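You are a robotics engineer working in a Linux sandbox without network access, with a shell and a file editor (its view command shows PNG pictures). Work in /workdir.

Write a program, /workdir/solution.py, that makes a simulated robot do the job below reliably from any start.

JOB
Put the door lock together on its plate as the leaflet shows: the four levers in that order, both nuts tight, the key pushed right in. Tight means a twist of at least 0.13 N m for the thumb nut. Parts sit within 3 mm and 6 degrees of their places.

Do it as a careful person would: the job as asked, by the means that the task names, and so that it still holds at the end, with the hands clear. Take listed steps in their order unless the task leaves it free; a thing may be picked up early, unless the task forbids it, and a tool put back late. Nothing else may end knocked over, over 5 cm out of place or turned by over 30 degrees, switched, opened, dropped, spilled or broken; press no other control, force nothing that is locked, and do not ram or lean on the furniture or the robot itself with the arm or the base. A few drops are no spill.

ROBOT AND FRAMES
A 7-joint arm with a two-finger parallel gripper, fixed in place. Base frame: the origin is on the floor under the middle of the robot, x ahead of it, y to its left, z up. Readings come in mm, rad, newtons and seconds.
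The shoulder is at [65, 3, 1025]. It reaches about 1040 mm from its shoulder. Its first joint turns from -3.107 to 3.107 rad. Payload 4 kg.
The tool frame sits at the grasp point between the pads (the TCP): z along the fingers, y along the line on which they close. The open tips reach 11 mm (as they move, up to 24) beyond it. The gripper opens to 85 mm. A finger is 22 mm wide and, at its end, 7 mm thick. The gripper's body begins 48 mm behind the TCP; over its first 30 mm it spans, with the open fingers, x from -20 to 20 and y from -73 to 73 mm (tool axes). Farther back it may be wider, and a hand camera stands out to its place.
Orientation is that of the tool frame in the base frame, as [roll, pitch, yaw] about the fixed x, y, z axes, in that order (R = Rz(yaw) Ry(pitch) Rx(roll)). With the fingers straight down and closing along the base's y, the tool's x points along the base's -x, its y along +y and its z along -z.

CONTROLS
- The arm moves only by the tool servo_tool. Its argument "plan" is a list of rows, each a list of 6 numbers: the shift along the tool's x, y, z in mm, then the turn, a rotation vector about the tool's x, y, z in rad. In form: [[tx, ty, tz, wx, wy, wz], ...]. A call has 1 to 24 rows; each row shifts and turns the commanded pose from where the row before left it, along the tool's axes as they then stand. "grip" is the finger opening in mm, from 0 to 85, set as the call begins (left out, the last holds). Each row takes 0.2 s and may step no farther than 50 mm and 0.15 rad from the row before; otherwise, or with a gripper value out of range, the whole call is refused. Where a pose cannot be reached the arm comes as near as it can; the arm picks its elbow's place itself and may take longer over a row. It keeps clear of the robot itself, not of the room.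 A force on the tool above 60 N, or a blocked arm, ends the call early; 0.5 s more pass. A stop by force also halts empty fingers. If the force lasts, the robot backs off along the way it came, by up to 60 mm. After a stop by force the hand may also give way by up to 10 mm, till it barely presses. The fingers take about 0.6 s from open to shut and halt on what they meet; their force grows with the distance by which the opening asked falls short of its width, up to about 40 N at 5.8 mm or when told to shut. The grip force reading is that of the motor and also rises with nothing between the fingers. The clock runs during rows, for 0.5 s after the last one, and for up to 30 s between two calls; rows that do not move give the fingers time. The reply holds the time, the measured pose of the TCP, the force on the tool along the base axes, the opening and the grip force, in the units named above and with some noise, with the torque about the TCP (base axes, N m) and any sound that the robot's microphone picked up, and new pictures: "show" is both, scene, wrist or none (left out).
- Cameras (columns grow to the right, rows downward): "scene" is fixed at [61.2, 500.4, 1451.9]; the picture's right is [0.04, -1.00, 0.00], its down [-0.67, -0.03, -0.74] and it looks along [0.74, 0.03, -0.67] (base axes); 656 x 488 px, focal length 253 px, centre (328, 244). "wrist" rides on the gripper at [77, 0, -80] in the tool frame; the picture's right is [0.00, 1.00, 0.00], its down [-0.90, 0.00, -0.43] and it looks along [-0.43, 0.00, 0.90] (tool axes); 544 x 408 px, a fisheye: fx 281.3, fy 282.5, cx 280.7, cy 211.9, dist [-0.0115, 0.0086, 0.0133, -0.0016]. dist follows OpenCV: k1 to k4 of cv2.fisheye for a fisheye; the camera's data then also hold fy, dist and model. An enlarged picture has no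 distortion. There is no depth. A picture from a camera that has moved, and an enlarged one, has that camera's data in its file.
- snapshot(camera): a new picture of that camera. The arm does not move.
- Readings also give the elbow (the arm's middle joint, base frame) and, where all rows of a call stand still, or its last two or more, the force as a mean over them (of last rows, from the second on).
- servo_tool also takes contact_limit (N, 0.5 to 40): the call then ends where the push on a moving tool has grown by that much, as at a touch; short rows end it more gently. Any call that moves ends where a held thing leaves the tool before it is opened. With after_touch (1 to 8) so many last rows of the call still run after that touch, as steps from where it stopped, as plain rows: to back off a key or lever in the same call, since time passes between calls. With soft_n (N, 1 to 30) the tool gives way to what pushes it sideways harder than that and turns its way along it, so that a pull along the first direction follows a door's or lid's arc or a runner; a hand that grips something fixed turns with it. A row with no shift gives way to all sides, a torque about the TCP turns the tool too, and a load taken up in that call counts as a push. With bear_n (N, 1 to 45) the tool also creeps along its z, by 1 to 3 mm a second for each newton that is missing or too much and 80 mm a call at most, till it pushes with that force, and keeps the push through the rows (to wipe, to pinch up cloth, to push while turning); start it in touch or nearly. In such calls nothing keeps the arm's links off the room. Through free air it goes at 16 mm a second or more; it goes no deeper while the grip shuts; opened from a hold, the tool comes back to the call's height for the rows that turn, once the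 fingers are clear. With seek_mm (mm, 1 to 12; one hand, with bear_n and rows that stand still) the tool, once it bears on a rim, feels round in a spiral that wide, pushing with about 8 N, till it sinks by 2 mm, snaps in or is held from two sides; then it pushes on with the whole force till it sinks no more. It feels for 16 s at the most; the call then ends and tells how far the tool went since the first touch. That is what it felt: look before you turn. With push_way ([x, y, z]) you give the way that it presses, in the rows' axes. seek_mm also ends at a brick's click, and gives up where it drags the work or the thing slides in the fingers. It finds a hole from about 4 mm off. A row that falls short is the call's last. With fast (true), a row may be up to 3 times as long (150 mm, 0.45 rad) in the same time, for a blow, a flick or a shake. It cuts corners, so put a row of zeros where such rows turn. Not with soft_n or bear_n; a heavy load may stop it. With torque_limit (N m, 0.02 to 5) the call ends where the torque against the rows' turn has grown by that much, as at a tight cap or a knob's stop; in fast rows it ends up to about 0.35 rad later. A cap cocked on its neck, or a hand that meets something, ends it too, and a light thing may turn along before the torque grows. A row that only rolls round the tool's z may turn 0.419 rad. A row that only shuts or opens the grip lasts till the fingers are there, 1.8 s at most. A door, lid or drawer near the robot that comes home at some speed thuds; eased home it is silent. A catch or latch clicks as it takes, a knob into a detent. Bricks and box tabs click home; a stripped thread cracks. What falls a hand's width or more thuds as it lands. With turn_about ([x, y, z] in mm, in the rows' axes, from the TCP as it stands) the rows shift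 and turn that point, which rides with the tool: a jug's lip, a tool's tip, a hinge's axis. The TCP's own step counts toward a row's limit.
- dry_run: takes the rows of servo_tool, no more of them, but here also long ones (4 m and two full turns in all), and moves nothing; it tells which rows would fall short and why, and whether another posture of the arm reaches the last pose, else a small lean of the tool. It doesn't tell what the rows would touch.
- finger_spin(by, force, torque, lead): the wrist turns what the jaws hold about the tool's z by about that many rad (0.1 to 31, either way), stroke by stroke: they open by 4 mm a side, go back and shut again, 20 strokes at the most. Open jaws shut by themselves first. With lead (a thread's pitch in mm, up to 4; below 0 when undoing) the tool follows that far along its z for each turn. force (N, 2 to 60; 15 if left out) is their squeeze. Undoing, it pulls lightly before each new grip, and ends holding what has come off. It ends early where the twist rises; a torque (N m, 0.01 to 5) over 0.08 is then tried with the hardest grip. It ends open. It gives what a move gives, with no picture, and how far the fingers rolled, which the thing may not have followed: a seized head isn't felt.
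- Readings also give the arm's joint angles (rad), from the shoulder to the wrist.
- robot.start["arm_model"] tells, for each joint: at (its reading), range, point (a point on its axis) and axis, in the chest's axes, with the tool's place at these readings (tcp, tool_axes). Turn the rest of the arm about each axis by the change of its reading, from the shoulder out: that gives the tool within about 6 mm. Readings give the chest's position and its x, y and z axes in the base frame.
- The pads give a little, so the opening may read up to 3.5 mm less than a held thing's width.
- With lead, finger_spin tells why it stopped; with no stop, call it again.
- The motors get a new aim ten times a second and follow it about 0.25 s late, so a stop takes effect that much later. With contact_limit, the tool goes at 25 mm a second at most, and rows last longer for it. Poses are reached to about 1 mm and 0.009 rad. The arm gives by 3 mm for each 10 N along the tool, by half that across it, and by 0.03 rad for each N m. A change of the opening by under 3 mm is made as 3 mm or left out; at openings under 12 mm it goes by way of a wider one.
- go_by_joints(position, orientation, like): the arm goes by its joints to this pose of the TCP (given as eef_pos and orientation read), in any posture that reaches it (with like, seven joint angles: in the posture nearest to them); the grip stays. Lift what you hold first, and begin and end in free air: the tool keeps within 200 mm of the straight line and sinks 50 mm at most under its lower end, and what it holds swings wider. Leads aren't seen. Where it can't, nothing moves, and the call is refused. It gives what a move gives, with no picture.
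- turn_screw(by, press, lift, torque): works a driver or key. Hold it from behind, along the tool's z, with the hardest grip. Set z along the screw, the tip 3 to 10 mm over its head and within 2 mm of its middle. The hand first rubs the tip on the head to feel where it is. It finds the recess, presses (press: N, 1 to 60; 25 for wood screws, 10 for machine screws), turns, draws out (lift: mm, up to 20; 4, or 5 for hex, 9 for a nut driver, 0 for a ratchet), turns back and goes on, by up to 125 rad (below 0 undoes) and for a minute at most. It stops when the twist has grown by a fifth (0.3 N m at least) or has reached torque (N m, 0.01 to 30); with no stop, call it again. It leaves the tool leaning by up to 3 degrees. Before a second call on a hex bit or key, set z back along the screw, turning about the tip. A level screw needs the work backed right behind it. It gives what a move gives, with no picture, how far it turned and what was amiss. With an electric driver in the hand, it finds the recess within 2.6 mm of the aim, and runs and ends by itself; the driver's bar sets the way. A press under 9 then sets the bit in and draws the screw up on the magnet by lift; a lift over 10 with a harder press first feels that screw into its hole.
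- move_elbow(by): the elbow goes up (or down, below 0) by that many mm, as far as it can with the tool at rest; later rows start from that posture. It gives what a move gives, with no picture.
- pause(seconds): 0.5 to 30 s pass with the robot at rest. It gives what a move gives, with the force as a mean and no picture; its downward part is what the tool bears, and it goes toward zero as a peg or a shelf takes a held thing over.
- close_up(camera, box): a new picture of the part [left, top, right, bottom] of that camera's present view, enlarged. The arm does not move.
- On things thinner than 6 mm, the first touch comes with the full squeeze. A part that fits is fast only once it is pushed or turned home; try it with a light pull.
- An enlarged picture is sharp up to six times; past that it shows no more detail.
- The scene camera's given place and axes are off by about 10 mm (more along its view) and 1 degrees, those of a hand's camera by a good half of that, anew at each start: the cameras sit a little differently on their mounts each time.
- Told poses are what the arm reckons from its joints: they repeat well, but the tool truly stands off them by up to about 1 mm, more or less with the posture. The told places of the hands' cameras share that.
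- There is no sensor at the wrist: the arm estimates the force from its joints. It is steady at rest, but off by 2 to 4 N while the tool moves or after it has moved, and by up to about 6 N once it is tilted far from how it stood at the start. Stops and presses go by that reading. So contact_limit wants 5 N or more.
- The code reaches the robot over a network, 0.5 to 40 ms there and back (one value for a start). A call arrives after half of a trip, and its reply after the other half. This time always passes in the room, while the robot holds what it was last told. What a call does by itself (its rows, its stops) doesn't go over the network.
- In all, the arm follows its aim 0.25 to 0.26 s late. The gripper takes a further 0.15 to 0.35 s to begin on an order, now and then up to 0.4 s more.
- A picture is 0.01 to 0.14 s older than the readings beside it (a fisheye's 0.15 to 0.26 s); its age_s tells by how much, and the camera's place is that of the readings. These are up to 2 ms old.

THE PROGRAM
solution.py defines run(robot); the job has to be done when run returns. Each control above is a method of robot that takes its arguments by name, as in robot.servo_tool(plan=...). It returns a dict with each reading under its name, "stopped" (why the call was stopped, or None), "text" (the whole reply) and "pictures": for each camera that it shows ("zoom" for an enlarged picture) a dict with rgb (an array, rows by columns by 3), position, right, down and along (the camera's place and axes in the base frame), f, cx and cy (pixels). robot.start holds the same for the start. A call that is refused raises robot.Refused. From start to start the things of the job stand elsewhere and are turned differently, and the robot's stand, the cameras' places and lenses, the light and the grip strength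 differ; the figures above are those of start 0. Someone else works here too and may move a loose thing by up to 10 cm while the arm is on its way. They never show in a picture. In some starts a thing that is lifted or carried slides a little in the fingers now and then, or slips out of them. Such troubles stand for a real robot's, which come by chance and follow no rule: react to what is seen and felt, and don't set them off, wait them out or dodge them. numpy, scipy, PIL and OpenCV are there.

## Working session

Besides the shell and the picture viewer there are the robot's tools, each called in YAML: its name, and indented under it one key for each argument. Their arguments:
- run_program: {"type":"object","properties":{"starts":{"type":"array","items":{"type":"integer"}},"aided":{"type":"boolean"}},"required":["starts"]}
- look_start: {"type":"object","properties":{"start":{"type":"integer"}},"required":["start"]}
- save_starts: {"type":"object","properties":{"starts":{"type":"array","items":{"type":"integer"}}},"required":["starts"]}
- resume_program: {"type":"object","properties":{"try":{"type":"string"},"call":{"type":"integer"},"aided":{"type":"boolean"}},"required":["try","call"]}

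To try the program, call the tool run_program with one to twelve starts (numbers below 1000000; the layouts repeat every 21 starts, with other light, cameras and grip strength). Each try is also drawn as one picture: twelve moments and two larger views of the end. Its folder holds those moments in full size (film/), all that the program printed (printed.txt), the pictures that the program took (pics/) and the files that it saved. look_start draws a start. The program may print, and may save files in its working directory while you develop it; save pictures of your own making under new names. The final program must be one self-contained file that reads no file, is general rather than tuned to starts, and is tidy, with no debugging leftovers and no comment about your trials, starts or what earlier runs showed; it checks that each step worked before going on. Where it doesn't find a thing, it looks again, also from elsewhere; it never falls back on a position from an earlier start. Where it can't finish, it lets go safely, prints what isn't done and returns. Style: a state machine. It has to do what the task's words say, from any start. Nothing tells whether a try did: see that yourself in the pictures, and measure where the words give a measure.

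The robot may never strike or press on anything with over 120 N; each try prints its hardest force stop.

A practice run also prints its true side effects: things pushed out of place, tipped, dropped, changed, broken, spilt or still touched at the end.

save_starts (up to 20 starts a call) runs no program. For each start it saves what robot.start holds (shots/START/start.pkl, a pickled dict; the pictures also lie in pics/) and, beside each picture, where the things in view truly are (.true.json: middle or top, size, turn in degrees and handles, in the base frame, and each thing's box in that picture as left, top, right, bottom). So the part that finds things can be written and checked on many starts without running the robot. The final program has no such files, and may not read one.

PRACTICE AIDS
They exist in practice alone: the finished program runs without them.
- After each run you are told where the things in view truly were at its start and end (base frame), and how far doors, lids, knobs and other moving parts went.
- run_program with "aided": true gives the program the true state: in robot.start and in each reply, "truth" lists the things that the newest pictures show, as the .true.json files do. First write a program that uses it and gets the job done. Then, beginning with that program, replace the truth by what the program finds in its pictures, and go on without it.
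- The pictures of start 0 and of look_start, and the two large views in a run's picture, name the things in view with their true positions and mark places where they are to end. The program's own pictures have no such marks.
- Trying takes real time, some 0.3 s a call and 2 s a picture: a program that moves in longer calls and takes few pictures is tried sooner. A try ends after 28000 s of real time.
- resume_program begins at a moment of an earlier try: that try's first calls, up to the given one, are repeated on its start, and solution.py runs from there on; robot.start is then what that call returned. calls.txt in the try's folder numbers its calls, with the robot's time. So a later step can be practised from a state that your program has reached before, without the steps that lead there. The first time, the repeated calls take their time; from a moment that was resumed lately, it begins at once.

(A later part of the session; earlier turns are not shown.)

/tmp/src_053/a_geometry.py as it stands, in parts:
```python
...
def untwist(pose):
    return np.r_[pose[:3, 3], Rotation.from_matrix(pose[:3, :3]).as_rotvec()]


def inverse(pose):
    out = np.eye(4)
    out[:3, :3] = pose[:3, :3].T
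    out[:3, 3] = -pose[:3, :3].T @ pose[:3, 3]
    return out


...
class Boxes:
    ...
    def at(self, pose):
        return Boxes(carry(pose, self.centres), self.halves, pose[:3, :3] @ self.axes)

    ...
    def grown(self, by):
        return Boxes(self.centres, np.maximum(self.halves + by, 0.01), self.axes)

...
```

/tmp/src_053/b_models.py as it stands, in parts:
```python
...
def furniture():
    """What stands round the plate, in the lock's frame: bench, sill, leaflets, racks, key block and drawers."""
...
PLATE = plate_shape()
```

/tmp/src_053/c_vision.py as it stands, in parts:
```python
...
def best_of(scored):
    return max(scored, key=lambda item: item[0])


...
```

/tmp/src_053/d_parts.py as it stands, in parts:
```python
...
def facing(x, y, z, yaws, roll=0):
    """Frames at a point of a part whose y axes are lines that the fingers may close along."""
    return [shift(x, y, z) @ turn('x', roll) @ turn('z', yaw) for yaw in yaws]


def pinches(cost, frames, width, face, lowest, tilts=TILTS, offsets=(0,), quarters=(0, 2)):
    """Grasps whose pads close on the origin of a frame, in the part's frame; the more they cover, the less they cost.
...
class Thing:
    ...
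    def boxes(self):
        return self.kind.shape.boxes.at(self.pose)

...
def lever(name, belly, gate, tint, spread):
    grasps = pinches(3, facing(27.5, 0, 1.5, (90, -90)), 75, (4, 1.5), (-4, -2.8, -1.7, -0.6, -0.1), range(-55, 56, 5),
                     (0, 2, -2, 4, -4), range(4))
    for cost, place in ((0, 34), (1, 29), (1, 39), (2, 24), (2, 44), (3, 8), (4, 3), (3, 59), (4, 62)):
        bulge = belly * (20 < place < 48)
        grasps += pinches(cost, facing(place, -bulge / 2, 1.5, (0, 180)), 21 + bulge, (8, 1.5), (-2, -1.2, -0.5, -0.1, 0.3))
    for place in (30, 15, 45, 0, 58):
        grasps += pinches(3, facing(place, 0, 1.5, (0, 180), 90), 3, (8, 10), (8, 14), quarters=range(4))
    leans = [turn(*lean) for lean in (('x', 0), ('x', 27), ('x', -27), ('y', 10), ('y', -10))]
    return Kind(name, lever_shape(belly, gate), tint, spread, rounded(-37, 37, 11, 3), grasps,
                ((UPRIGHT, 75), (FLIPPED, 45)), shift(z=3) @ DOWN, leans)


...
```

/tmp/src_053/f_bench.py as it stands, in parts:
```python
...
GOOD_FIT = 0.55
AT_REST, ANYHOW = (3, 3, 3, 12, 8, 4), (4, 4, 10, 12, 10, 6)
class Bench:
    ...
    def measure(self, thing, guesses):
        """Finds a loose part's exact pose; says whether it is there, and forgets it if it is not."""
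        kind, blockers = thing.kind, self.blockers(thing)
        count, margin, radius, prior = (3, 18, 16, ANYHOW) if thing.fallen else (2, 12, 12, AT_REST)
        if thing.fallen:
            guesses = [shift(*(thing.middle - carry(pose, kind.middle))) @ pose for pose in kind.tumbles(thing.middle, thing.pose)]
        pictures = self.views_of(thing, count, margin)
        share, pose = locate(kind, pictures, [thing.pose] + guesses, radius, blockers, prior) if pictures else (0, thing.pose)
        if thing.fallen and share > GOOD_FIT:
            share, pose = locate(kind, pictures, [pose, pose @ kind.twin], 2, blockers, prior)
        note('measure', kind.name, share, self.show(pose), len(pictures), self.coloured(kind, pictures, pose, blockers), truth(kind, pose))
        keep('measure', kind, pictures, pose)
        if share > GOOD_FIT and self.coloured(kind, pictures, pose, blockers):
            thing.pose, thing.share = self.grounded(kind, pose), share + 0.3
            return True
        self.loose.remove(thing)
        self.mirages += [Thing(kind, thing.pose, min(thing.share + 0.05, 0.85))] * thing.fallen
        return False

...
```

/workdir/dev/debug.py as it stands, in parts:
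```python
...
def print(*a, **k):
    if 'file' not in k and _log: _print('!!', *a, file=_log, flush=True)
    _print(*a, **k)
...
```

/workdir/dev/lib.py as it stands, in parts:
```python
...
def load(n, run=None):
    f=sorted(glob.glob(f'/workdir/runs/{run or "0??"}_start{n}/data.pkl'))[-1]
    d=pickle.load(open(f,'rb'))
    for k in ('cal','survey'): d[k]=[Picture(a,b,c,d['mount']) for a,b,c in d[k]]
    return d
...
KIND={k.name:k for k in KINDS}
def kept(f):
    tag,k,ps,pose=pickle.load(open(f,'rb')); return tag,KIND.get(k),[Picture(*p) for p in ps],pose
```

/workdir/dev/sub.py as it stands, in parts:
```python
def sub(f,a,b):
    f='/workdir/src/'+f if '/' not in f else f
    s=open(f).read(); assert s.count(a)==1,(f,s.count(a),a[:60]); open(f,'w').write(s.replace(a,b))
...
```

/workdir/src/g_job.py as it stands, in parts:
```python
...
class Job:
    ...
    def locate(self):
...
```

run_program:
  starts: [47,52,53,55,56,57,58,59,60,61,63,64]
  aided: true

```text
start 47: the program ran to its end; ended at 1303 s after 524 calls; force stops 0; side effects: none; picture: runs/055_start47/film.png
truly, at the start (base frame, mm): lock bolt middle [562.0, -307.0, 746.0], turned -54.0 degrees; brass lever middle [548.0, -377.0, 749.0], turned -135.0 degrees; blued lever middle [401.0, -306.0, 746.0], turned -139.0 degrees; copper lever middle [592.0, -428.0, 749.0], turned -141.0 degrees; black lever middle [480.0, -335.0, 749.0], turned -132.0 degrees; spacer sleeve middle [288.0, -472.0, 751.0], turned -35.0 degrees; spacer sleeve middle [538.0, -527.0, 751.0], turned -158.0 degrees; lock cover middle [291.0, -674.0, 752.0], turned 120.0 degrees; door key middle [168.0, -628.0, 775.0], turned -135.0 degrees; thumb nut middle [237.0, -460.0, 748.0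], turned 53.0 degrees; thumb nut middle [269.0, -509.0, 748.0], turned -169.0 degrees; knurled nut middle [590.0, -117.0, 749.0], turned 45.0 degrees; brass cap middle [633.0, -159.0, 746.0], turned 45.0 degrees; knurled nut middle [552.0, -78.0, 749.0], turned 45.0 degrees; leaflet middle [553.0, -638.0, 995.0], turned -135.0 degrees; name plate middle [695.0, -210.0, 750.0], turned -135.0 degrees
truly, at the end (base frame, mm): lock bolt middle [416.0, -522.0, 769.0], turned -135.0 degrees; blued lever middle [429.0, -505.0, 771.0], turned -135.0 degrees; lock cover middle [418.0, -502.0, 776.0], turned -135.0 degrees; door key middle [407.0, -491.0, 796.0], turned -135.0 degrees; thumb nut middle [376.0, -523.0, 796.0], turned 164.0 degrees; thumb nut middle [438.0, -461.0, 796.0], turned -61.0 degrees
The lock is assembled.

start 52: the program ran to its end; ended at 1667 s after 658 calls; force stops 0; side effects: none; picture: runs/055_start52/film.png
truly, at the start (base frame, mm): lock bolt middle [468.0, 256.0, 746.0], turned 47.0 degrees; brass lever middle [377.0, 548.0, 749.0], turned -45.0 degrees; blued lever middle [258.0, 434.0, 746.0], turned -75.0 degrees; copper lever middle [417.0, 615.0, 749.0], turned -36.0 degrees; black lever middle [355.0, 498.0, 749.0], turned -46.0 degrees; spacer sleeve middle [520.0, 515.0, 751.0], turned -131.0 degrees; spacer sleeve middle [530.0, 236.0, 751.0], turned 123.0 degrees; lock cover middle [686.0, 293.0, 752.0], turned 73.0 degrees; door key middle [628.0, 168.0, 775.0], turned -45.0 degrees; thumb nut middle [591.0, 326.0, 748.0], turned -131.0 degrees; thumb nut middle [609.0, 88.0, 748.0], turned 140.0 degrees; knurled nut middle [78.0, 552.0, 749.0], turned 135.0 degrees; knurled nut middle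 [117.0, 590.0, 749.0], turned 135.0 degrees; brass cap middle [159.0, 633.0, 746.0], turned 135.0 degrees; knurled nut middle [35.0, 594.0, 749.0], turned 135.0 degrees; knurled nut middle [74.0, 633.0, 749.0], turned 135.0 degrees
truly, at the end (base frame, mm): lock bolt middle [520.0, 417.0, 769.0], turned -45.0 degrees; blued lever middle [504.0, 429.0, 771.0], turned -45.0 degrees; lock cover middle [501.0, 417.0, 776.0], turned -45.0 degrees; door key middle [492.0, 407.0, 796.0], turned -44.0 degrees; thumb nut middle [461.0, 438.0, 796.0], turned -26.0 degrees; thumb nut middle [523.0, 376.0, 796.0], turned -116.0 degrees
pick: the black lever is not in the fingers
pick: the black lever is not in the fingers
locate: the key is not to be seen
The lock is assembled.

start 53: the program ran to its end; ended at 1793 s after 715 calls; force stops 0; side effects: none; picture: runs/055_start53/film.png
truly, at the start (base frame, mm): lock bolt middle [360.0, 367.0, 752.0], turned 152.0 degrees; brass lever middle [388.0, 556.0, 749.0], turned -45.0 degrees; blued lever middle [291.0, 462.0, 749.0], turned -45.0 degrees; copper lever middle [465.0, 582.0, 748.0], turned -41.0 degrees; black lever middle [348.0, 494.0, 749.0], turned -40.0 degrees; spacer sleeve middle [462.0, 366.0, 751.0], turned 136.0 degrees; spacer sleeve middle [543.0, 235.0, 751.0], turned 46.0 degrees; lock cover middle [647.0, 385.0, 752.0], turned 112.0 degrees; door key middle [628.0, 168.0, 775.0], turned -45.0 degrees; thumb nut middle [485.0, 262.0, 748.0], turned 41.0 degrees; thumb nut middle [603.0, 320.0, 748.0], turned -155.0 degrees; green drawer middle [733.0, 108.0, 784.0], turned -45.0 degrees; blue drawer middle [832.0, 9.0, 784.0], turned -45.0 degrees; teal drawer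 middle [811.0, 186.0, 784.0], turned -45.0 degrees; cream drawer middle [910.0, 87.0, 784.0], turned -45.0 degrees
truly, at the end (base frame, mm): lock bolt middle [521.0, 416.0, 769.0], turned -45.0 degrees; blued lever middle [505.0, 429.0, 771.0], turned -44.0 degrees; lock cover middle [503.0, 418.0, 776.0], turned -45.0 degrees; door key middle [492.0, 407.0, 796.0], turned -45.0 degrees; thumb nut middle [461.0, 438.0, 796.0], turned 153.0 degrees; thumb nut middle [523.0, 376.0, 796.0], turned -48.0 degrees
pick: the black lever is not in the fingers
insert: the right nut does not go in
check: the key does not sit right
check: the key does not sit right
The lock is assembled.

start 55: the program ran to its end; ended at 1496 s after 573 calls; force stops 0; side effects: none; picture: runs/055_start55/film.png
truly, at the start (base frame, mm): lock bolt middle [248.0, 332.0, 746.0], turned 122.0 degrees; brass lever middle [344.0, 520.0, 749.0], turned -48.0 degrees; blued lever middle [287.0, 394.0, 747.0], turned -40.0 degrees; copper lever middle [435.0, 552.0, 747.0], turned -38.0 degrees; black lever middle [294.0, 466.0, 749.0], turned -45.0 degrees; spacer sleeve middle [535.0, 174.0, 751.0], turned -46.0 degrees; spacer sleeve middle [378.0, 358.0, 751.0], turned 89.0 degrees; lock cover middle [630.0, 277.0, 752.0], turned 10.0 degrees; door key middle [592.0, 133.0, 775.0], turned -45.0 degrees; thumb nut middle [460.0, 243.0, 748.0], turned 9.0 degrees; thumb nut middle [452.0, 135.0, 748.0], turned 173.0 degrees; green drawer middle [698.0, 73.0, 784.0], turned -45.0 degrees; teal drawer middle [776.0, 151.0, 784.0], turned -45.0 degrees; leaflet middle [602.0, 517.0, 995.0], turned -45.0 degrees; blue drawer middle [797.0, -26.0, 784.0],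 turned -45.0 degrees; leaflet middle [947.0, 173.0, 995.0], turned -45.0 degrees
truly, at the end (base frame, mm): lock bolt middle [485.0, 381.0, 769.0], turned -45.0 degrees; lock cover middle [467.0, 382.0, 776.0], turned -46.0 degrees; door key middle [457.0, 372.0, 796.0], turned -45.0 degrees; thumb nut middle [426.0, 403.0, 796.0], turned 113.0 degrees; thumb nut middle [488.0, 341.0, 796.0], turned -72.0 degrees; leaflet middle [602.0, 517.0, 995.0], turned -45.0 degrees
The lock is assembled.

start 56: the program ran to its end; ended at 1365 s after 545 calls; force stops 0; side effects: none; picture: runs/055_start56/film.png
truly, at the start (base frame, mm): lock bolt middle [427.0, 355.0, 754.0], turned -13.0 degrees; brass lever middle [420.0, 561.0, 749.0], turned -45.0 degrees; blued lever middle [340.0, 442.0, 747.0], turned -52.0 degrees; copper lever middle [498.0, 601.0, 747.0], turned -35.0 degrees; black lever middle [360.0, 554.0, 749.0], turned -50.0 degrees; spacer sleeve middle [582.0, 230.0, 751.0], turned 87.0 degrees; spacer sleeve middle [514.0, 265.0, 751.0], turned 27.0 degrees; lock cover middle [670.0, 383.0, 752.0], turned -114.0 degrees; door key middle [663.0, 203.0, 775.0], turned -45.0 degrees; thumb nut middle [625.0, 271.0, 748.0], turned -168.0 degrees; thumb nut middle [612.0, 134.0, 748.0], turned -24.0 degrees
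truly, at the end (base frame, mm): lock bolt middle [555.0, 453.0, 769.0], turned -45.0 degrees; blued lever middle [540.0, 464.0, 771.0], turned -45.0 degrees; lock cover middle [537.0, 452.0, 776.0], turned -46.0 degrees; door key middle [527.0, 442.0, 796.0], turned -45.0 degrees; thumb nut middle [496.0, 474.0, 796.0], turned -62.0 degrees; thumb nut middle [559.0, 412.0, 796.0], turned 82.0 degrees
The lock is assembled.

start 57: the program ran to its end; ended at 1649 s after 612 calls; force stops 0; side effects: none; picture: runs/055_start57/film.png
truly, at the start (base frame, mm): lock bolt middle [676.0, 152.0, 746.0], turned 17.0 degrees; brass lever middle [704.0, 221.0, 749.0], turned -90.0 degrees; blued lever middle [573.0, 180.0, 748.0], turned -88.0 degrees; copper lever middle [773.0, 176.0, 747.0], turned -78.0 degrees; black lever middle [653.0, 239.0, 749.0], turned -93.0 degrees; spacer sleeve middle [786.0, -201.0, 751.0], turned 74.0 degrees; spacer sleeve middle [801.0, 2.0, 751.0], turned 103.0 degrees; lock cover middle [548.0, -6.0, 753.0], turned 166.0 degrees; door key middle [613.0, -225.0, 775.0], turned -90.0 degrees; thumb nut middle [655.0, -118.0, 748.0], turned -158.0 degrees; thumb nut middle [518.0, -159.0, 748.0], turned 97.0 degrees; green drawer middle [645.0, -342.0, 784.0], turned -90.0 degrees; teal drawer middle [755.0, -342.0, 784.0], turned -90.0 degrees; blue drawer middle [645.0, -482.0, 784.0], turned -90.0 degrees; leaflet middle [892.0, 40.0, 995.0], turned -90.0 degrees; cream drawer middle [755.0, -482.0, 784.0], turned -90.0 degrees
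truly, at the end (base frame, mm): lock bolt middle [713.0, 26.0, 769.0], turned -89.0 degrees; lock cover middle [699.0, 40.0, 776.0], turned -90.0 degrees; door key middle [686.0, 40.0, 796.0], turned -90.0 degrees; thumb nut middle [686.0, 84.0, 796.0], turned -46.0 degrees; thumb nut middle [686.0, -4.0, 796.0], turned -151.0 degrees
The lock is assembled.

start 58: the program ran to its end; ended at 1838 s after 719 calls; force stops 0; side effects: none; picture: runs/055_start58/film.png
truly, at the start (base frame, mm): lock bolt middle [430.0, 301.0, 754.0], turned -164.0 degrees; brass lever middle [361.0, 534.0, 749.0], turned -43.0 degrees; blued lever middle [289.0, 431.0, 749.0], turned -46.0 degrees; copper lever middle [429.0, 575.0, 749.0], turned -46.0 degrees; black lever middle [338.0, 480.0, 749.0], turned -46.0 degrees; spacer sleeve middle [552.0, 184.0, 751.0], turned -177.0 degrees; spacer sleeve middle [534.0, 515.0, 751.0], turned -102.0 degrees; lock cover middle [640.0, 329.0, 752.0], turned 45.0 degrees; door key middle [628.0, 168.0, 775.0], turned -45.0 degrees; thumb nut middle [497.0, 254.0, 748.0], turned -173.0 degrees; thumb nut middle [463.0, 204.0, 748.0], turned -68.0 degrees; knurled nut middle [78.0, 552.0, 749.0], turned 135.0 degrees; knurled nut middle [35.0, 594.0, 749.0], turned 135.0 degrees; knurled nut middle [117.0, 590.0, 749.0], turned 135.0 degrees; knurled nut middle [74.0, 633.0, 749.0], turned 135.0 degrees; brass cap middle [159.0, 633.0, 746.0], turned 135.0 degrees
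truly, at the end (base frame, mm): lock bolt middle [521.0, 416.0, 769.0], turned -45.0 degrees; blued lever middle [505.0, 429.0, 771.0], turned -45.0 degrees; lock cover middle [502.0, 416.0, 776.0], turned -46.0 degrees; door key middle [492.0, 407.0, 796.0], turned -46.0 degrees; thumb nut middle [461.0, 438.0, 796.0], turned -65.0 degrees; thumb nut middle [523.0, 376.0, 796.0], turned 40.0 degrees
check: the copper lever does not sit right
check: the key does not sit right
check: the key does not sit right
The lock is assembled.

start 59: the program ran to its end; ended at 1397 s after 548 calls; force stops 0; side effects: none; picture: runs/055_start59/film.png
truly, at the start (base frame, mm): lock bolt middle [337.0, 319.0, 753.0], turned 155.0 degrees; brass lever middle [354.0, 522.0, 749.0], turned -42.0 degrees; blued lever middle [240.0, 403.0, 747.0], turned -37.0 degrees; copper lever middle [380.0, 571.0, 749.0], turned -45.0 degrees; black lever middle [309.0, 473.0, 749.0], turned -44.0 degrees; spacer sleeve middle [319.0, 259.0, 751.0], turned -146.0 degrees; spacer sleeve middle [534.0, 274.0, 751.0], turned -137.0 degrees; lock cover middle [680.0, 264.0, 752.0], turned -55.0 degrees; door key middle [592.0, 133.0, 775.0], turned -45.0 degrees; thumb nut middle [398.0, 185.0, 748.0], turned -92.0 degrees; thumb nut middle [465.0, 177.0, 748.0], turned -48.0 degrees; knurled nut middle [42.0, 516.0, 749.0], turned 135.0 degrees; knurled nut middle [81.0, 555.0, 749.0], turned 135.0 degrees; brass cap middle [124.0, 598.0, 746.0], turned 135.0 degrees; knurled nut middle [0.0, 559.0, 749.0], turned 135.0 degrees; knurled nut middle [39.0, 598.0, 749.0], turned 135.0 degrees
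truly, at the end (base frame, mm): lock bolt middle [485.0, 381.0, 769.0], turned -45.0 degrees; blued lever middle [469.0, 394.0, 771.0], turned -44.0 degrees; lock cover middle [467.0, 381.0, 776.0], turned -45.0 degrees; door key middle [457.0, 371.0, 796.0], turned -45.0 degrees; thumb nut middle [426.0, 403.0, 796.0], turned 17.0 degrees; thumb nut middle [488.0, 341.0, 796.0], turned 33.0 degrees; leaflet middle [602.0, 517.0, 995.0], turned -45.0 degrees
insert: the key does not go in
The lock is assembled.

start 60: the program ran to its end; ended at 1575 s after 626 calls; force stops 0; side effects: none; picture: runs/055_start60/film.png
truly, at the start (base frame, mm): lock bolt middle [215.0, 377.0, 746.0], turned 114.0 degrees; brass lever middle [342.0, 512.0, 749.0], turned -45.0 degrees; blued lever middle [256.0, 426.0, 749.0], turned -45.0 degrees; copper lever middle [405.0, 570.0, 748.0], turned -50.0 degrees; black lever middle [298.0, 465.0, 749.0], turned -51.0 degrees; spacer sleeve middle [496.0, 249.0, 751.0], turned -99.0 degrees; spacer sleeve middle [500.0, 177.0, 751.0], turned 96.0 degrees; lock cover middle [688.0, 216.0, 752.0], turned 52.0 degrees; door key middle [592.0, 133.0, 775.0], turned -45.0 degrees; thumb nut middle [437.0, 206.0, 748.0], turned 23.0 degrees; thumb nut middle [504.0, 108.0, 748.0], turned 124.0 degrees; leaflet middle [599.0, 519.0, 995.0], turned -45.0 degrees; green drawer middle [698.0, 73.0, 784.0], turned -45.0 degrees; teal drawer middle [776.0, 151.0, 784.0], turned -45.0 degrees
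truly, at the end (base frame, mm): lock bolt middle [485.0, 380.0, 769.0], turned -45.0 degrees; lock cover middle [467.0, 381.0, 776.0], turned -46.0 degrees; door key middle [456.0, 370.0, 796.0], turned -45.0 degrees; thumb nut middle [426.0, 403.0, 796.0], turned 124.0 degrees; thumb nut middle [488.0, 341.0, 796.0], turned -140.0 degrees; leaflet middle [599.0, 519.0, 995.0], turned -45.0 degrees
the blued lever seems to have moved
the nut seems to have moved
locate: the nut is no longer in its place
locate: the nut is not to be seen
check: the key does not sit right
The lock is assembled.

start 61: the program ran to its end; ended at 2095 s after 894 calls; force stops 0; side effects: none; picture: runs/055_start61/film.png
truly, at the start (base frame, mm): lock bolt middle [234.0, 488.0, 746.0], turned -66.0 degrees; brass lever middle [359.0, 648.0, 749.0], turned -44.0 degrees; blued lever middle [266.0, 575.0, 749.0], turned -48.0 degrees; copper lever middle [439.0, 681.0, 747.0], turned -51.0 degrees; black lever middle [305.0, 616.0, 749.0], turned -47.0 degrees; spacer sleeve middle [545.0, 437.0, 751.0], turned -8.0 degrees; spacer sleeve middle [382.0, 437.0, 753.0], turned -83.0 degrees; lock cover middle [608.0, 373.0, 752.0], turned 162.0 degrees; door key middle [592.0, 274.0, 775.0], turned -45.0 degrees; thumb nut middle [465.0, 410.0, 748.0], turned 169.0 degrees; thumb nut middle [321.0, 393.0, 748.0], turned -119.0 degrees
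truly, at the end (base frame, mm): lock bolt middle [486.0, 523.0, 769.0], turned -45.0 degrees; blued lever middle [470.0, 535.0, 771.0], turned -45.0 degrees; lock cover middle [466.0, 523.0, 776.0], turned -45.0 degrees; door key middle [456.0, 511.0, 796.0], turned -45.0 degrees; thumb nut middle [426.0, 544.0, 796.0], turned -41.0 degrees; thumb nut middle [488.0, 482.0, 796.0], turned -12.0 degrees
the sleeve seems to have moved
locate: the sleeve is no longer in its place
locate: the sleeve is not to be seen
check: the key does not sit right
locate: the key is no longer in its place
locate: the key is no longer in its place
locate: the key is no longer in its place
locate: the key is no longer in its place
locate: the key is no longer in its place
locate: the key is no longer in its place
locate: the key is no longer in its place
locate: the key is no longer in its place
locate: the key is no longer in its place
locate: the key is no longer in its place
locate: the key is no longer in its place
locate: the key is no longer in its place
locate: the key is no longer in its place
locate: the key is no longer in its place
locate: the key is no longer in its place
Not done: key

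start 63: the program ran to its end; ended at 1677 s after 660 calls; force stops 0; side effects: none; picture: runs/055_start63/film.png
truly, at the start (base frame, mm): lock bolt middle [299.0, 403.0, 746.0], turned 16.0 degrees; brass lever middle [377.0, 548.0, 749.0], turned -45.0 degrees; blued lever middle [276.0, 453.0, 749.0], turned -50.0 degrees; copper lever middle [448.0, 591.0, 749.0], turned -49.0 degrees; black lever middle [343.0, 510.0, 749.0], turned -41.0 degrees; spacer sleeve middle [338.0, 341.0, 751.0], turned 68.0 degrees; spacer sleeve middle [434.0, 316.0, 753.0], turned -1.0 degrees; lock cover middle [678.0, 290.0, 752.0], turned -131.0 degrees; door key middle [628.0, 168.0, 775.0], turned -45.0 degrees; thumb nut middle [431.0, 243.0, 748.0], turned 147.0 degrees; thumb nut middle [544.0, 201.0, 748.0], turned 33.0 degrees; green drawer middle [733.0, 108.0, 784.0], turned -45.0 degrees; blue drawer middle [832.0, 9.0, 784.0], turned -45.0 degrees; teal drawer middle [811.0, 186.0, 784.0], turned -45.0 degrees
truly, at the end (base frame, mm): lock bolt middle [521.0, 417.0, 769.0], turned -45.0 degrees; lock cover middle [502.0, 418.0, 776.0], turned -45.0 degrees; door key middle [492.0, 407.0, 796.0], turned -44.0 degrees; thumb nut middle [461.0, 438.0, 796.0], turned -103.0 degrees; thumb nut middle [523.0, 376.0, 796.0], turned 143.0 degrees
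the cover seems to have moved
locate: the cover is no longer in its place
locate: the cover is not to be seen
check: the key does not sit right
The lock is assembled.

start 64: the program ran to its end; ended at 1464 s after 562 calls; force stops 0; side effects: none; picture: runs/055_start64/film.png
truly, at the start (base frame, mm): lock bolt middle [284.0, 483.0, 746.0], turned 137.0 degrees; brass lever middle [363.0, 607.0, 749.0], turned -39.0 degrees; blued lever middle [291.0, 532.0, 749.0], turned -45.0 degrees; copper lever middle [461.0, 636.0, 747.0], turned -70.0 degrees; black lever middle [328.0, 571.0, 749.0], turned -37.0 degrees; spacer sleeve middle [643.0, 138.0, 751.0], turned -48.0 degrees; spacer sleeve middle [526.0, 331.0, 751.0], turned -134.0 degrees; lock cover middle [648.0, 353.0, 752.0], turned -19.0 degrees; door key middle [628.0, 239.0, 775.0], turned -45.0 degrees; thumb nut middle [482.0, 348.0, 748.0], turned -18.0 degrees; thumb nut middle [578.0, 278.0, 748.0], turned -97.0 degrees; green drawer middle [733.0, 179.0, 784.0], turned -45.0 degrees
truly, at the end (base frame, mm): lock bolt middle [521.0, 487.0, 769.0], turned -44.0 degrees; blued lever middle [505.0, 499.0, 771.0], turned -44.0 degrees; lock cover middle [501.0, 488.0, 776.0], turned -46.0 degrees; door key middle [491.0, 478.0, 796.0], turned -45.0 degrees; thumb nut middle [461.0, 509.0, 796.0], turned 89.0 degrees; thumb nut middle [523.0, 447.0, 796.0], turned 11.0 degrees
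The lock is assembled.
```

```bash
cd /workdir; grep -H told runs/055*/log.txt | cut -c6-100; for s in 61; do grep -A200 '== LOCATE key' runs/055_start$s/log.txt | cut -c1-150 | grep -v '^== \(ALIGN\|RELEASE\|INSERT\|PICK\)' | head -48; done
```

```text
055_start47/log.txt:told [ 75.78   0.09 -78.02] [ 1.35 -0.14 -0.14]
055_start52/log.txt:told [ 76.87   0.18 -80.49] [-0.67 -0.64  0.03]
055_start53/log.txt:told [ 76.96  -0.04 -80.47] [-0.74 -0.48  0.36]
055_start55/log.txt:told [ 76.9    0.12 -80.52] [0.02 0.7  0.07]
055_start56/log.txt:told [ 76.75  -0.21 -80.74] [0.25 1.13 0.33]
055_start57/log.txt:told [ 76.95  -0.04 -80.49] [-0.34  1.05  0.21]
055_start58/log.txt:told [ 76.98   0.06 -80.61] [0.45 0.7  0.2 ]
055_start59/log.txt:told [ 76.8   -0.08 -80.72] [0.11 0.91 0.25]
055_start60/log.txt:told [ 76.58  -0.12 -80.79] [ 1.21 -0.2   0.27]
055_start61/log.txt:told [ 76.88  -0.01 -80.67] [-0.73  0.51 -0.02]
055_start63/log.txt:told [ 76.66  -0.01 -80.56] [-0.2   1.07  0.12]
055_start64/log.txt:told [ 76.91   0.28 -80.51] [ 1.12 -0.14 -0.03]
== LOCATE key t=1415 call 562 cpu 34
measure key 0.74 [264.7 -86.  -21.3   0.6   0.2 179. ] 2 True T:OFF d=[2.8 3.8 0.5] tilt=0/0 yaw+179
bow [264.51 -73.42 -22.77] -1.03 False
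last look 0.93 [-0.3  -0.26 -0.02  0.    0.    0.  ]
plan 0.54 False
grasp [  0.    0.   69.9 180.    0.    0. ] 3.4 15.4
last look 0.75 [-0.37 -0.33  0.   -0.    0.    0.01]
at grasp [ 0.26  0.86  0.09 -0.   -0.   -0.  ] [1.5, 0.3, 1.4]
gripped 4.0 27.5 [2.1, 0.8, 1.3]
held 1.05 [-0.13  0.37 -1.17 -0.98  0.79 -0.31] T:ok d=[-1.2 -0.5  1.6] tilt=0/0 yaw+0
plate 1.1 [-0.2  -0.24  0.02 -0.    0.   -0.2 ]
inserted False 2.0 [ 0.23 -0.04  0.45] [0.9, 0.4, 2.0] misfit 0.6 -0.53
== PRESS key t=1469 call 591 cpu 37
press -0.76 [0.8, -2.5, 11.1]
== CHECK key t=1481 call 596 cpu 37
measure key 0.93 [ -1.1 -11.5   1.2   4.9   3.1   0.5] 2 True T:ok d=[-1.9 -0.4  1.6] tilt=5/5 yaw+0
bow [ 1.97 -4.14 -0.56] 0.54 True
!! check: the key does not sit right
== LOCATE key t=1495 call 603 cpu 38
measure key 0.41 [ -0.8 -17.6   7.5   5.8   3.8   3. ] 3 False T:OFF d=[-5.9 -5.7  7.8] tilt=6/5 yaw+3
!! locate: the key is no longer in its place
examine key 10 0.51 [-45.2 -30.2 -22.1  -0.7  -2.6 179.3] True T:OFF d=[-41.1  23.2 -21.3] tilt=2/5 yaw+179
== HUNT key t=1517 call 614 cpu 39
measure key 0.95 [ -1.2 -11.5   0.8   4.7   3.3   0.5] 2 True T:ok d=[-1.9 -0.4  1.2] tilt=5/5 yaw+0
== LOCATE key t=1533 call 621 cpu 39
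measure key 0.36 [  1.  -22.3  10.4   6.5   4.6  -0.4] 3 True T:OFF d=[ -8.2 -10.8  10.5] tilt=7/5 yaw+0
!! locate: the key is no longer in its place
examine key 10 0.49 [-53.4 -30.2 -21.5  -0.4   6.4  -3.5] True T:OFF d=[-49.   24.  -20.9] tilt=6/5 yaw-3
== HUNT key t=1557 call 634 cpu 41
measure key 0.98 [ -1.3 -11.2   1.2   5.    3.3   0.7] 2 True T:ok d=[-1.8 -0.2  1.6] tilt=5/5 yaw+0
== LOCATE key t=1577 call 643 cpu 41
measure key 0.41 [  0.1 -17.9   6.9   5.5   2.9   2.2] 3 False T:OFF d=[-5.8 -6.1  7.3] tilt=6/5 yaw+2
!! locate: the key is no longer in its place
== HUNT key t=1598 call 653 cpu 42
measure key 0.96 [ -1.2 -11.1   0.6   5.    3.2   0.6] 2 True T:ok d=[-1.7 -0.2  1. ] tilt=5/5 yaw+0
== LOCATE key t=1614 call 660 cpu 43
measure key 0.44 [ -0.5 -17.7   7.7   5.8   3.7   1.2] 3 False T:OFF d=[-5.9 -5.9  7.9] tilt=6/5 yaw+1
!! locate: the key is no longer in its place
examine key 10 0.5 [-47.9 -30.6 -21.5   0.1   1.4  -1.9] True T:OFF d=[-47.4  21.8 -20.7] tilt=1/5 yaw-1
== HUNT key t=1635 call 671 cpu 44
measure key 0.9 [ -1.2 -11.4   0.9   4.8   3.3   0.6] 2 True T:ok d=[-1.9 -0.3  1.3] tilt=5/5 yaw+0
== LOCATE key t=1651 call 678 cpu 44
measure key 0.33 [ -1.1 -22.4   8.5   6.5   4.3   0.2] 3 True T:OFF d=[-9.8 -9.3  8.7] tilt=7/5 yaw+0
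!! locate: the key is no longer in its place
examine key 10 0.48 [-47.2 -30.4 -20.9  -0.    0.1  -3.6] True T:OFF d=[-47.3  22.1 -20.1] tilt=0/5 yaw-3
== HUNT key t=1673 call 689 cpu 45
measure key 0.94 [ -1.1 -11.1   0.4   4.8   3.2   0.7] 2 True T:ok d=[-1.6 -0.2  0.8] tilt=5/5 yaw+0
== LOCATE key t=1689 call 696 cpu 46
```

```bash
cd /workdir && for s in 47 52 53 55 56 57 58 59 60 63 64; do echo "# $s"; grep -A200 '== PRESS key' runs/055_start$s/log.txt | grep -E '^(press|bow|measure key)' | cut -c1-125 | head -12; done
```

```text
# 47
press -1.91 [1.0, 2.1, 6.7]
measure key 0.81 [ -0.1 -12.1   0.1  -0.2  -0.3   0.1] 2 True T:ok d=[ 1.5 -0.2  0.8] tilt=0/0 yaw+0
bow [-0.39  0.13 -1.41] 0.09 True
# 52
press -1.51 [-2.6, -0.1, 9.2]
measure key 0.85 [ -0.4 -12.   -0.4  -0.6  -0.3   0.4] 2 True T:ok d=[-1.9  0.3 -0.5] tilt=0/0 yaw+0
bow [-0.66  0.59 -1.93] 0.38 True
# 53
press -0.68 [-2.8, -1.0, 11.6]
measure key 0.84 [ -0.1 -11.4  -0.1   2.1   2.4   1. ] 2 True T:ok d=[-0.  -0.1  1.2] tilt=3/3 yaw+0
bow [ 2.27 -1.42 -1.69] 1.01 True
measure key 0.77 [   0.1  -11.8    0.3   -1.9   -2.3 -179. ] 3 True T:OFF d=[3.6 3.6 1.8] tilt=2/3 yaw+179
bow [ 2.3  -1.6  -1.24] 1.0 True
press -1.25 [-2.6, -0.8, 7.1]
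measure key 0.89 [ -0.3 -12.1   0.3   2.3   2.4  -0.3] 2 True T:ok d=[-0.8 -0.5  1.6] tilt=3/4 yaw+0
bow [ 2.05 -2.36 -1.29] -0.26 True
measure key 0.79 [  -0.4  -11.7   -0.2   -2.5   -2.4 -179.9] 3 True T:OFF d=[3.2 3.6 1.4] tilt=3/4 yaw-179
bow [ 1.98 -2.11 -1.76] 0.07 True
press -1.78 [-2.5, -0.2, 7.8]
measure key 0.81 [  0.7 -12.3  -0.   -0.6  -0.6  -0.3] 2 True T:ok d=[-0.3 -0.9  1.5] tilt=0/0 yaw+0
# 55
press -1.61 [-2.4, -1.3, 8.9]
measure key 0.89 [  0.4 -11.9   0.3  -0.4  -0.1  -0.5] 2 True T:ok d=[-0.4  0.1  1.3] tilt=0/0 yaw+0
bow [ 0.32  0.48 -1.2 ] -0.52 True
# 56
press -1.35 [-1.2, 0.1, 6.9]
measure key 0.77 [ -0.3 -12.3  -0.1  -0.5  -0.3  -0.5] 2 True T:ok d=[-0.5  1.7  0.6] tilt=0/0 yaw+0
bow [-0.58  0.12 -1.6 ] -0.52 True
# 57
press -1.02 [-3.0, -0.8, 12.1]
measure key 0.87 [  0.4 -11.5  -0.1   0.3   0.   -0.7] 2 True T:ok d=[-0.3  0.8  1. ] tilt=0/1 yaw+0
bow [ 0.42  0.24 -1.61] -0.69 True
# 58
press -1.27 [-2.2, 0.1, 9.5]
measure key 0.98 [  0.9 -12.3   0.3   2.    0.2  -0.9] 2 True T:ok d=[-0.7  0.9  1.1] tilt=1/3 yaw+0
bow [ 1.11 -2.16 -1.27] -0.86 True
measure key 0.92 [  0.8 -12.2   0.2   2.    0.3  -1. ] 3 True T:ok d=[-0.7  1.   1. ] tilt=2/3 yaw+0
bow [ 1.1  -2.15 -1.36] -0.96 True
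press -1.74 [-0.7, -0.7, 8.3]
measure key 0.91 [  0.8 -11.9   1.3   4.6  -1.   -0.2] 2 True T:ok d=[-0.1 -0.4  2. ] tilt=4/5 yaw+0
bow [-0.19 -4.32 -0.38] -0.2 True
measure key 0.83 [   0.6  -11.9    2.1   -5.2    1.  -179.8] 3 True T:OFF d=[3.5 3.4 3.2] tilt=5/5 yaw+179
bow [-0.28 -4.88  0.39] 0.2 True
press 0.51 [1.6, -6.3, 8.7]
measure key 0.79 [  0.5 -11.9   1.1  -0.3  -0.2  -1.4] 2 True T:ok d=[0.1 0.5 2.1] tilt=0/0 yaw+0
# 59
press 0.07 [-2.5, -1.6, 11.2]
measure key 0.71 [  0.7 -12.5  -0.1  -0.6  -0.4   0. ] 2 True T:ok d=[-0.6  1.4  0.7] tilt=0/0 yaw+0
bow [ 0.32  0.03 -1.64] 0.01 True
# 60
press -1.52 [-0.2, 0.6, 10.3]
measure key 0.77 [ -0.7 -12.9  -2.8   0.2   0.9  -0.1] 2 True T:ok d=[ 0.4  0.1 -1.5] tilt=0/2 yaw+0
bow [ 0.11 -1.02 -4.34] -0.08 True
measure key 0.66 [  -0.7  -12.6   -1.7   -1.    -1.3 -179.9] 3 True T:OFF d=[ 4.3  3.6 -0.3] tilt=1/2 yaw-179
bow [ 0.57 -1.52 -3.25] 0.09 True
# 63
press -1.03 [1.0, -4.4, 10.4]
measure key 0.88 [ -0.9 -12.4   0.1   2.2  -0.7  -0.2] 2 True T:ok d=[-0.8  0.7  0.7] tilt=2/3 yaw+0
bow [-1.62 -2.54 -1.48] -0.22 True
measure key 0.82 [ -0.9 -12.5  -0.7   2.   -0.9  -0.1] 3 True T:ok d=[-0.8  0.8 -0.1] tilt=2/3 yaw+0
bow [-1.72 -2.36 -2.25] -0.12 True
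press -2.13 [-1.1, -2.9, 7.0]
measure key 0.77 [ -0.5 -12.4  -1.1  -0.9  -0.2   0.8] 2 True T:ok d=[-1.1  1.6 -0.3] tilt=0/0 yaw+0
bow [-0.78  0.47 -2.57] 0.78 True
# 64
press -0.77 [-0.4, -3.4, 9.0]
measure key 0.82 [ -0.  -12.9  -0.   -0.8  -0.4  -0.2] 2 True T:ok d=[ 0.6 -1.1  0.5] tilt=0/0 yaw+0
bow [-0.41 -0.15 -1.51] -0.24 True
```

```bash
cd /workdir && for s in 52 53; do echo "# $s"; sed -n '/== LOCATE black lever/,/== INSERT black lever/p' runs/055_start$s/log.txt | grep -E '^(measure|plan|grasp|at grasp|gripped|drag|!!|held|  stopped)' | cut -c1-135; done; echo; grep -B8 -A8 'right nut does not go' runs/055_start53/log.txt | cut -c1-150;  grep -B8 -A8 'copper lever does not sit' runs/055_start58/log.txt | cut -c1-150; grep -E 'key' runs/055_start52/log.txt | head -12 | cut -c1-150
```

```text
# 52
measure black lever 1.07 [-187.4  -44.1  -18.8   -0.6   -8.9   -1.5] 2 True T:ok d=[-1.  -0.6  0.4] tilt=8/9 yaw+0
plan 2.87 False
grasp [ 36.5  -1.5  23.3 180.   10.    0. ] 24 36
at grasp [-0.01  0.12  1.21 -0.   -0.    0.  ] [0.5, 0.9, -0.3]
gripped 23.9 34.5 [0.7, 1.3, 0.0]
held 1.07 [-0.89  0.42  0.82  0.29 -0.35 -0.  ] T:ok d=[-2.4 -0.2 -1.1] tilt=8/9 yaw+0
measure black lever 1.1 [-207.8  -48.1  -14.7   -0.8   -0.1    1.8] 2 True T:ok d=[-1.7  0.4  0.3] tilt=0/0 yaw+0
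plan 2.41 False
grasp [ 34.   -1.5  23.3 180.    0.    0. ] 24 36
at grasp [ 0.22  0.69 -0.63  0.    0.01  0.  ] [0.0, 0.3, -1.0]
gripped 14.9 0.0 [-0.5, -0.2, 3.0]
!! pick: the black lever is not in the fingers
measure black lever 0.42 [-208.2  -38.5  -14.7    2.6   -1.7    0.1] 2 True T:OFF d=[-3.9 -2.   1. ] tilt=3/0 yaw-7
measure black lever 1.06 [-207.8  -38.9  -14.4   -0.9   -0.     7.5] 3 True T:ok d=[-1.3  0.   0.5] tilt=0/0 yaw+0
plan 2.41 False
grasp [ 34.   -1.5  23.3 180.    0.    0. ] 24 36
at grasp [-0.37 -0.02 -0.16  0.    0.   -0.  ] [-0.2, 0.5, -0.4]
gripped 14.9 0.0 [-0.6, 0.8, 4.6]
!! pick: the black lever is not in the fingers
measure black lever 1.08 [-209.1  -31.2  -14.4   -0.5    0.3    9.8] 2 True T:ok d=[-2.2  0.3  0.5] tilt=0/0 yaw+0
measure black lever 1.07 [-208.6  -31.3  -14.4   -0.8    0.     9.8] 3 True T:ok d=[-1.9 -0.2  0.5] tilt=0/0 yaw+0
plan 2.41 False
grasp [ 34.   -1.5  23.3 180.    0.    0. ] 24 36
at grasp [ 0.1   0.29  0.01  0.01  0.   -0.  ] [-0.3, 0.5, -0.4]
gripped 23.9 41.3 [-0.2, 0.3, -0.2]
held 1.06 [-0.47  0.07  0.72  0.23 -0.24  0.03] T:ok d=[-1.8 -0.3 -1.2] tilt=0/1 yaw+0
# 53
measure black lever 1.06 [-190.6  -55.4  -14.5   -1.4   -0.2    5.1] 2 True T:ok d=[ 0.1 -0.4  2.1] tilt=1/0 yaw+0
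plan 3.81 False
grasp [ 34.   -1.5  24.1 180.    0.    0. ] 24 36
at grasp [ 0.33 -0.19  0.31 -0.   -0.01  0.  ] [-1.4, 0.6, 0.6]
  stopped: servo_tool stopped in row 1: the held thing left the tool; the commanded pose is now the measured one
gripped 15.2 0.0 [-0.5, -0.2, 1.1]
!! pick: the black lever is not in the fingers
measure black lever 1.03 [-191.4  -50.3  -15.4   -1.    -0.1    7.6] 2 True T:ok d=[-0.1 -0.3  1.1] tilt=1/0 yaw+0
measure black lever 1.04 [-191.1  -50.6  -15.2   -1.1   -0.3    7.5] 3 True T:ok d=[-0.1 -0.8  1.4] tilt=1/0 yaw+0
plan 4.7 False
grasp [  8.    0.   21.9 180.    0.    0. ] 21 33
at grasp [ 0.56  0.09  0.25 -0.   -0.   -0.  ] [-0.7, 1.1, 1.8]
gripped 21.1 40.0 [-1.4, 0.2, 2.3]
held 1.01 [ 0.08  0.46  0.8   0.15 -0.76 -0.46] T:ok d=[-1.  -0.4 -0.3] tilt=0/1 yaw+0

gripped 18.9 40.1 [-2.6, 2.1, 0.3]
== ALIGN right nut t=1256 call 547 cpu 38
held 1.1 [-0.3   0.39  0.39  0.02 -0.56  0.01] T:ok d=[-0.1 -1.1  0.2] tilt=0/0 yaw+0
plate 0.74 [-0.05  0.14  0.01  0.   -0.   -0.03]
== INSERT right nut t=1263 call 551 cpu 38
  stopped: servo_tool stopped in row 7: the force on the tool changed by as much as was asked; the commanded pose now lies on the row's line, as far a
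held 1.11 [ 0.31 -0.02 -0.4   0.01  0.22 -0.01] T:ok d=[ 0.7 -0.7  0.8] tilt=0/0 yaw+0
inserted True 3.0 [ 0.5   0.08 -5.39] [-2.3, 0.1, 0.7] misfit 0.74 5.79
!! insert: the right nut does not go in
== RECOVER right nut t=1271 call 556 cpu 38
== ALIGN right nut t=1272 call 557 cpu 38
held 1.12 [-0.17 -0.    0.19 -0.   -0.17 -0.  ] T:ok d=[-0.3 -1.2  0.7] tilt=0/0 yaw+0
plate 0.82 [-0.16 -0.05  0.02  0.   -0.   -0.1 ]
== INSERT right nut t=1277 call 562 cpu 38
held 1.1 [-0.   -0.01 -0.15  0.02 -0.17 -0.01] T:ok d=[ 0.4 -0.7  0.8] tilt=0/0 yaw+0
inserted False 3.0 [ 0.06  0.75 -2.71] [-2.0, -1.7, 4.9] misfit 0.78 2.85
== TIGHTEN right nut t=1280 call 565 cpu 38
plate 1.15 [ 0.1   0.36  0.17 -0.   -0.    0.04]
== INSERT copper lever t=427 call 222 cpu 17
held 1.08 [-0.08  0.01  0.07  0.09 -0.08  0.15] T:ok d=[0.1 1.7 0.4] tilt=0/0 yaw+0
inserted False 4.5 [-0.5  -0.22  0.26] [-0.3, -1.3, 1.3] misfit 0.61 -0.39
== RELEASE copper lever t=438 call 229 cpu 17
== CHECK copper lever t=444 call 231 cpu 17
measure copper lever 0.98 [-33.3  12.1  11.4  -1.9  -0.3  -0.1] 2 True T:ok d=[0.3 0.2 2.6] tilt=1/0 yaw+0
check copper lever 0.9 2.14 False
!! check: the copper lever does not sit right
== LOCATE copper lever t=456 call 236 cpu 17
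measure copper lever 0.98 [-33.5  12.3  11.1  -1.4  -0.2  -0. ] 3 True T:ok d=[0.2 0.5 2.3] tilt=1/0 yaw+0
check copper lever 0.52 1.62 False
== LOCATE black lever t=490 call 250 cpu 21
measure black lever 1.09 [-187.3  -71.   -19.4   -0.5   -9.    -1.2] 2 True T:ok d=[-0.6  0.7  0.9] tilt=9/9 yaw+0
check black lever 176.47 -34.08 False
last look 1.06 [ 0.11  0.69 -0.01 -0.    0.   -0.  ]
plan 2.87 False
examine key 1 0.95 [265.7 -84.  -20.8   1.7  -1.1  -0.2] False T:ok d=[-0.9  0.3  0. ] tilt=2/0 yaw+0
examine key 10 0.36 [285.6 -79.3 -22.4   0.4   0.2  11.4] True T:OFF d=[ 18.1 -10.7  -1.5] tilt=0/0 yaw+11
== LOCATE key t=1559 call 603 cpu 38
!! locate: the key is not to be seen
== SURVEY key t=1559 call 603 cpu 38
examine key 1 0.78 [265.  -85.6 -20.3  -0.1  -0.2   0. ] True T:ok d=[-1.4 -0.   0.7] tilt=0/0 yaw+0
== LOCATE key t=1578 call 616 cpu 38
measure key 0.81 [264.6 -85.4 -20.3   0.1  -0.   -1.2] 2 True T:ok d=[-1.6  0.3  0.6] tilt=0/0 yaw+0
== PICK key t=1590 call 624 cpu 39
== ALIGN key t=1611 call 635 cpu 39
== INSERT key t=1618 call 639 cpu 41
== PRESS key t=1632 call 644 cpu 41
```

```bash
cd /workdir && cat > /tmp/t4.py <<'E'
import glob,re,collections
stat=collections.defaultdict(lambda:[0,0]); lifts=collections.Counter()
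for f in sorted(glob.glob('/workdir/runs/049*/log.txt')+glob.glob('/workdir/runs/05[035]*/log.txt')):
    if '053_start47' in f: continue
    L=open(f).read().splitlines(); name=None
    for i,l in enumerate(L):
        if l.startswith('=='): name=' '.join(l.split(' t=')[0].split()[2:]); st=l.split()[1]
        if l.startswith('grasp') and 'lever' in name:
            v=[float(x) for x in re.findall(r'-?\d+\.?\d*',l)]
            nxt=L[i+1:i+8]
            if not any(x.startswith('gripped') for x in nxt[:5]): continue
            miss=any('pick: the' in x for x in nxt[:6])
            if abs(v[4])<1: 
                k=(name,v[2],v[6]); stat[k][0]+=1; stat[k][1]+=miss
            else: stat[(name,'tilted',0)][0]+=1; stat[(name,'tilted',0)][1]+=miss
        if l.startswith('inserted') and 'lever' in name: lifts[(name,l.split()[2])]+=1
for k in sorted(stat,key=str): print(k,stat[k])
print(sorted(lifts.items()))
E
python3 /tmp/t4.py
```

```text
('black lever', 'tilted', 0) [13, 0]
('black lever', 21.8, 24.0) [37, 0]
('black lever', 21.9, 21.0) [1, 0]
('black lever', 22.6, 24.0) [2, 0]
('black lever', 23.3, 24.0) [4, 2]
('black lever', 23.7, 24.0) [2, 0]
('black lever', 24.1, 24.0) [2, 1]
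('blued lever', 'tilted', 0) [10, 0]
('blued lever', 21.6, 26.0) [25, 0]
('blued lever', 21.9, 21.0) [1, 0]
('blued lever', 23.1, 26.0) [2, 0]
('blued lever', 23.9, 26.0) [3, 0]
('brass lever', 'tilted', 0) [6, 0]
('brass lever', 21.8, 23.0) [31, 0]
('brass lever', 21.9, 21.0) [2, 0]
('brass lever', 24.1, 23.0) [2, 0]
('copper lever', 'tilted', 0) [17, 0]
('copper lever', 21.7, 25.0) [16, 0]
('copper lever', 21.9, 21.0) [2, 0]
('copper lever', 22.5, 25.0) [2, 0]
('copper lever', 23.6, 25.0) [1, 0]
('copper lever', 24.0, 25.0) [3, 0]
[(('black lever', '1.0'), 7), (('black lever', '1.7'), 6), (('black lever', '2.4'), 21), (('black lever', '3.1'), 7), (('blued lever', '1.0'), 5), (('blued lever', '1.7'), 2), (('blued lever', '2.4'), 11), (('blued lever', '3.1'), 12), (('blued lever', '3.8'), 10), (('blued lever', '4.5'), 1), (('brass lever', '1.0'), 1), (('brass lever', '2.4'), 1), (('brass lever', '3.1'), 2), (('brass lever', '3.8'), 10), (('brass lever', '4.5'), 22), (('brass lever', '5.2'), 4), (('brass lever', '5.9'), 1), (('copper lever', '1.0'), 2), (('copper lever', '1.7'), 2), (('copper lever', '2.4'), 3), (('copper lever', '3.1'), 14), (('copper lever', '3.8'), 16), (('copper lever', '4.5'), 4)]
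```

```bash
cd /workdir && cat > /tmp/e1.py <<'E'
exec(open('/workdir/dev/sub.py').read())
sub('d_parts.py', '''    for cost, place in ((0, 34), (1, 29), (1, 39), (2, 24), (2, 44), (3, 8), (4, 3), (3, 59), (4, 62)):
        bulge = belly * (20 < place < 48)
        grasps += pinches(cost, facing(place, -bulge / 2, 1.5, (0, 180)), 21 + bulge, (8, 1.5), (-2, -1.2, -0.5, -0.1, 0.3))
''', '''    for cost, place in ((0, 34), (1, 29), (1, 39), (2, 24), (2, 44), (3, 8), (4, 3), (3, 59), (4, 62)):
        bulge = belly * (20 < place < 48)
        for extra, lowest in ((0, (-2, -1.2)), (2, (-0.5, -0.1, 0.3))):
            grasps += pinches(cost + extra, facing(place, -bulge / 2, 1.5, (0, 180)), 21 + bulge, (8, 1.5), lowest)
''')
sub('f_bench.py', '''        if thing.fallen and share > GOOD_FIT:
''', '''        if pictures and share < 0.7:
            share, pose = best_of([(share, pose), locate(kind, pictures, [thing.pose], 2, blockers, prior)])
        if thing.fallen and share > GOOD_FIT:
''')
E
python3 /tmp/e1.py; sh dev/build.sh; cat > /tmp/t5.py <<'E'
exec(open('/workdir/dev/lib.py').read())
run='/workdir/runs/055_start61/'
st=pickle.load(open(sorted(glob.glob(run+'state_*HUNT.pkl'))[-1],'rb')); lock=st['lock']
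obst=sum((KIND[k].shape.boxes.at(p) for k,p in st['built']),(furniture()+PLATE.boxes).at(lock)).grown(-1.5)
fs=[f for f in sorted(glob.glob(run+'keep_*_measure.pkl')) if pickle.load(open(f,'rb'))[1]=='key'][1:8]
prev=None
for f in fs:
    tag,k,ps,pose=kept(f)
    if len(ps)==3 and prev is not None:
        s,p=locate(k,ps,[prev],2,obst,ANYHOW); s2,p2=locate(k,ps,[p,p@k.twin],2,obst,ANYHOW); print(round(s,2),untwist(inverse(lock)@p)*(1,1,1,57,57,57),round(s2,2),untwist(inverse(lock)@p2)*(1,1,1,57,57,57))
    else: prev=pose
E
python3 /tmp/t5.py
```

```text
0.91 [ -1.23 -11.25   1.12   5.01   3.29   0.25] 0.91 [  -1.07  -11.33    1.22   -5.12    7.77 -178.66]
0.9 [ -0.95 -11.31   1.06   5.01   3.26   0.24] 0.95 [  -0.92  -11.35    1.11   -5.14    7.8  -178.65]
0.92 [ -1.29 -11.23   0.94   5.03   3.34   0.22] 0.93 [ -1.24 -11.22   1.     5.04   3.34   0.31]
```

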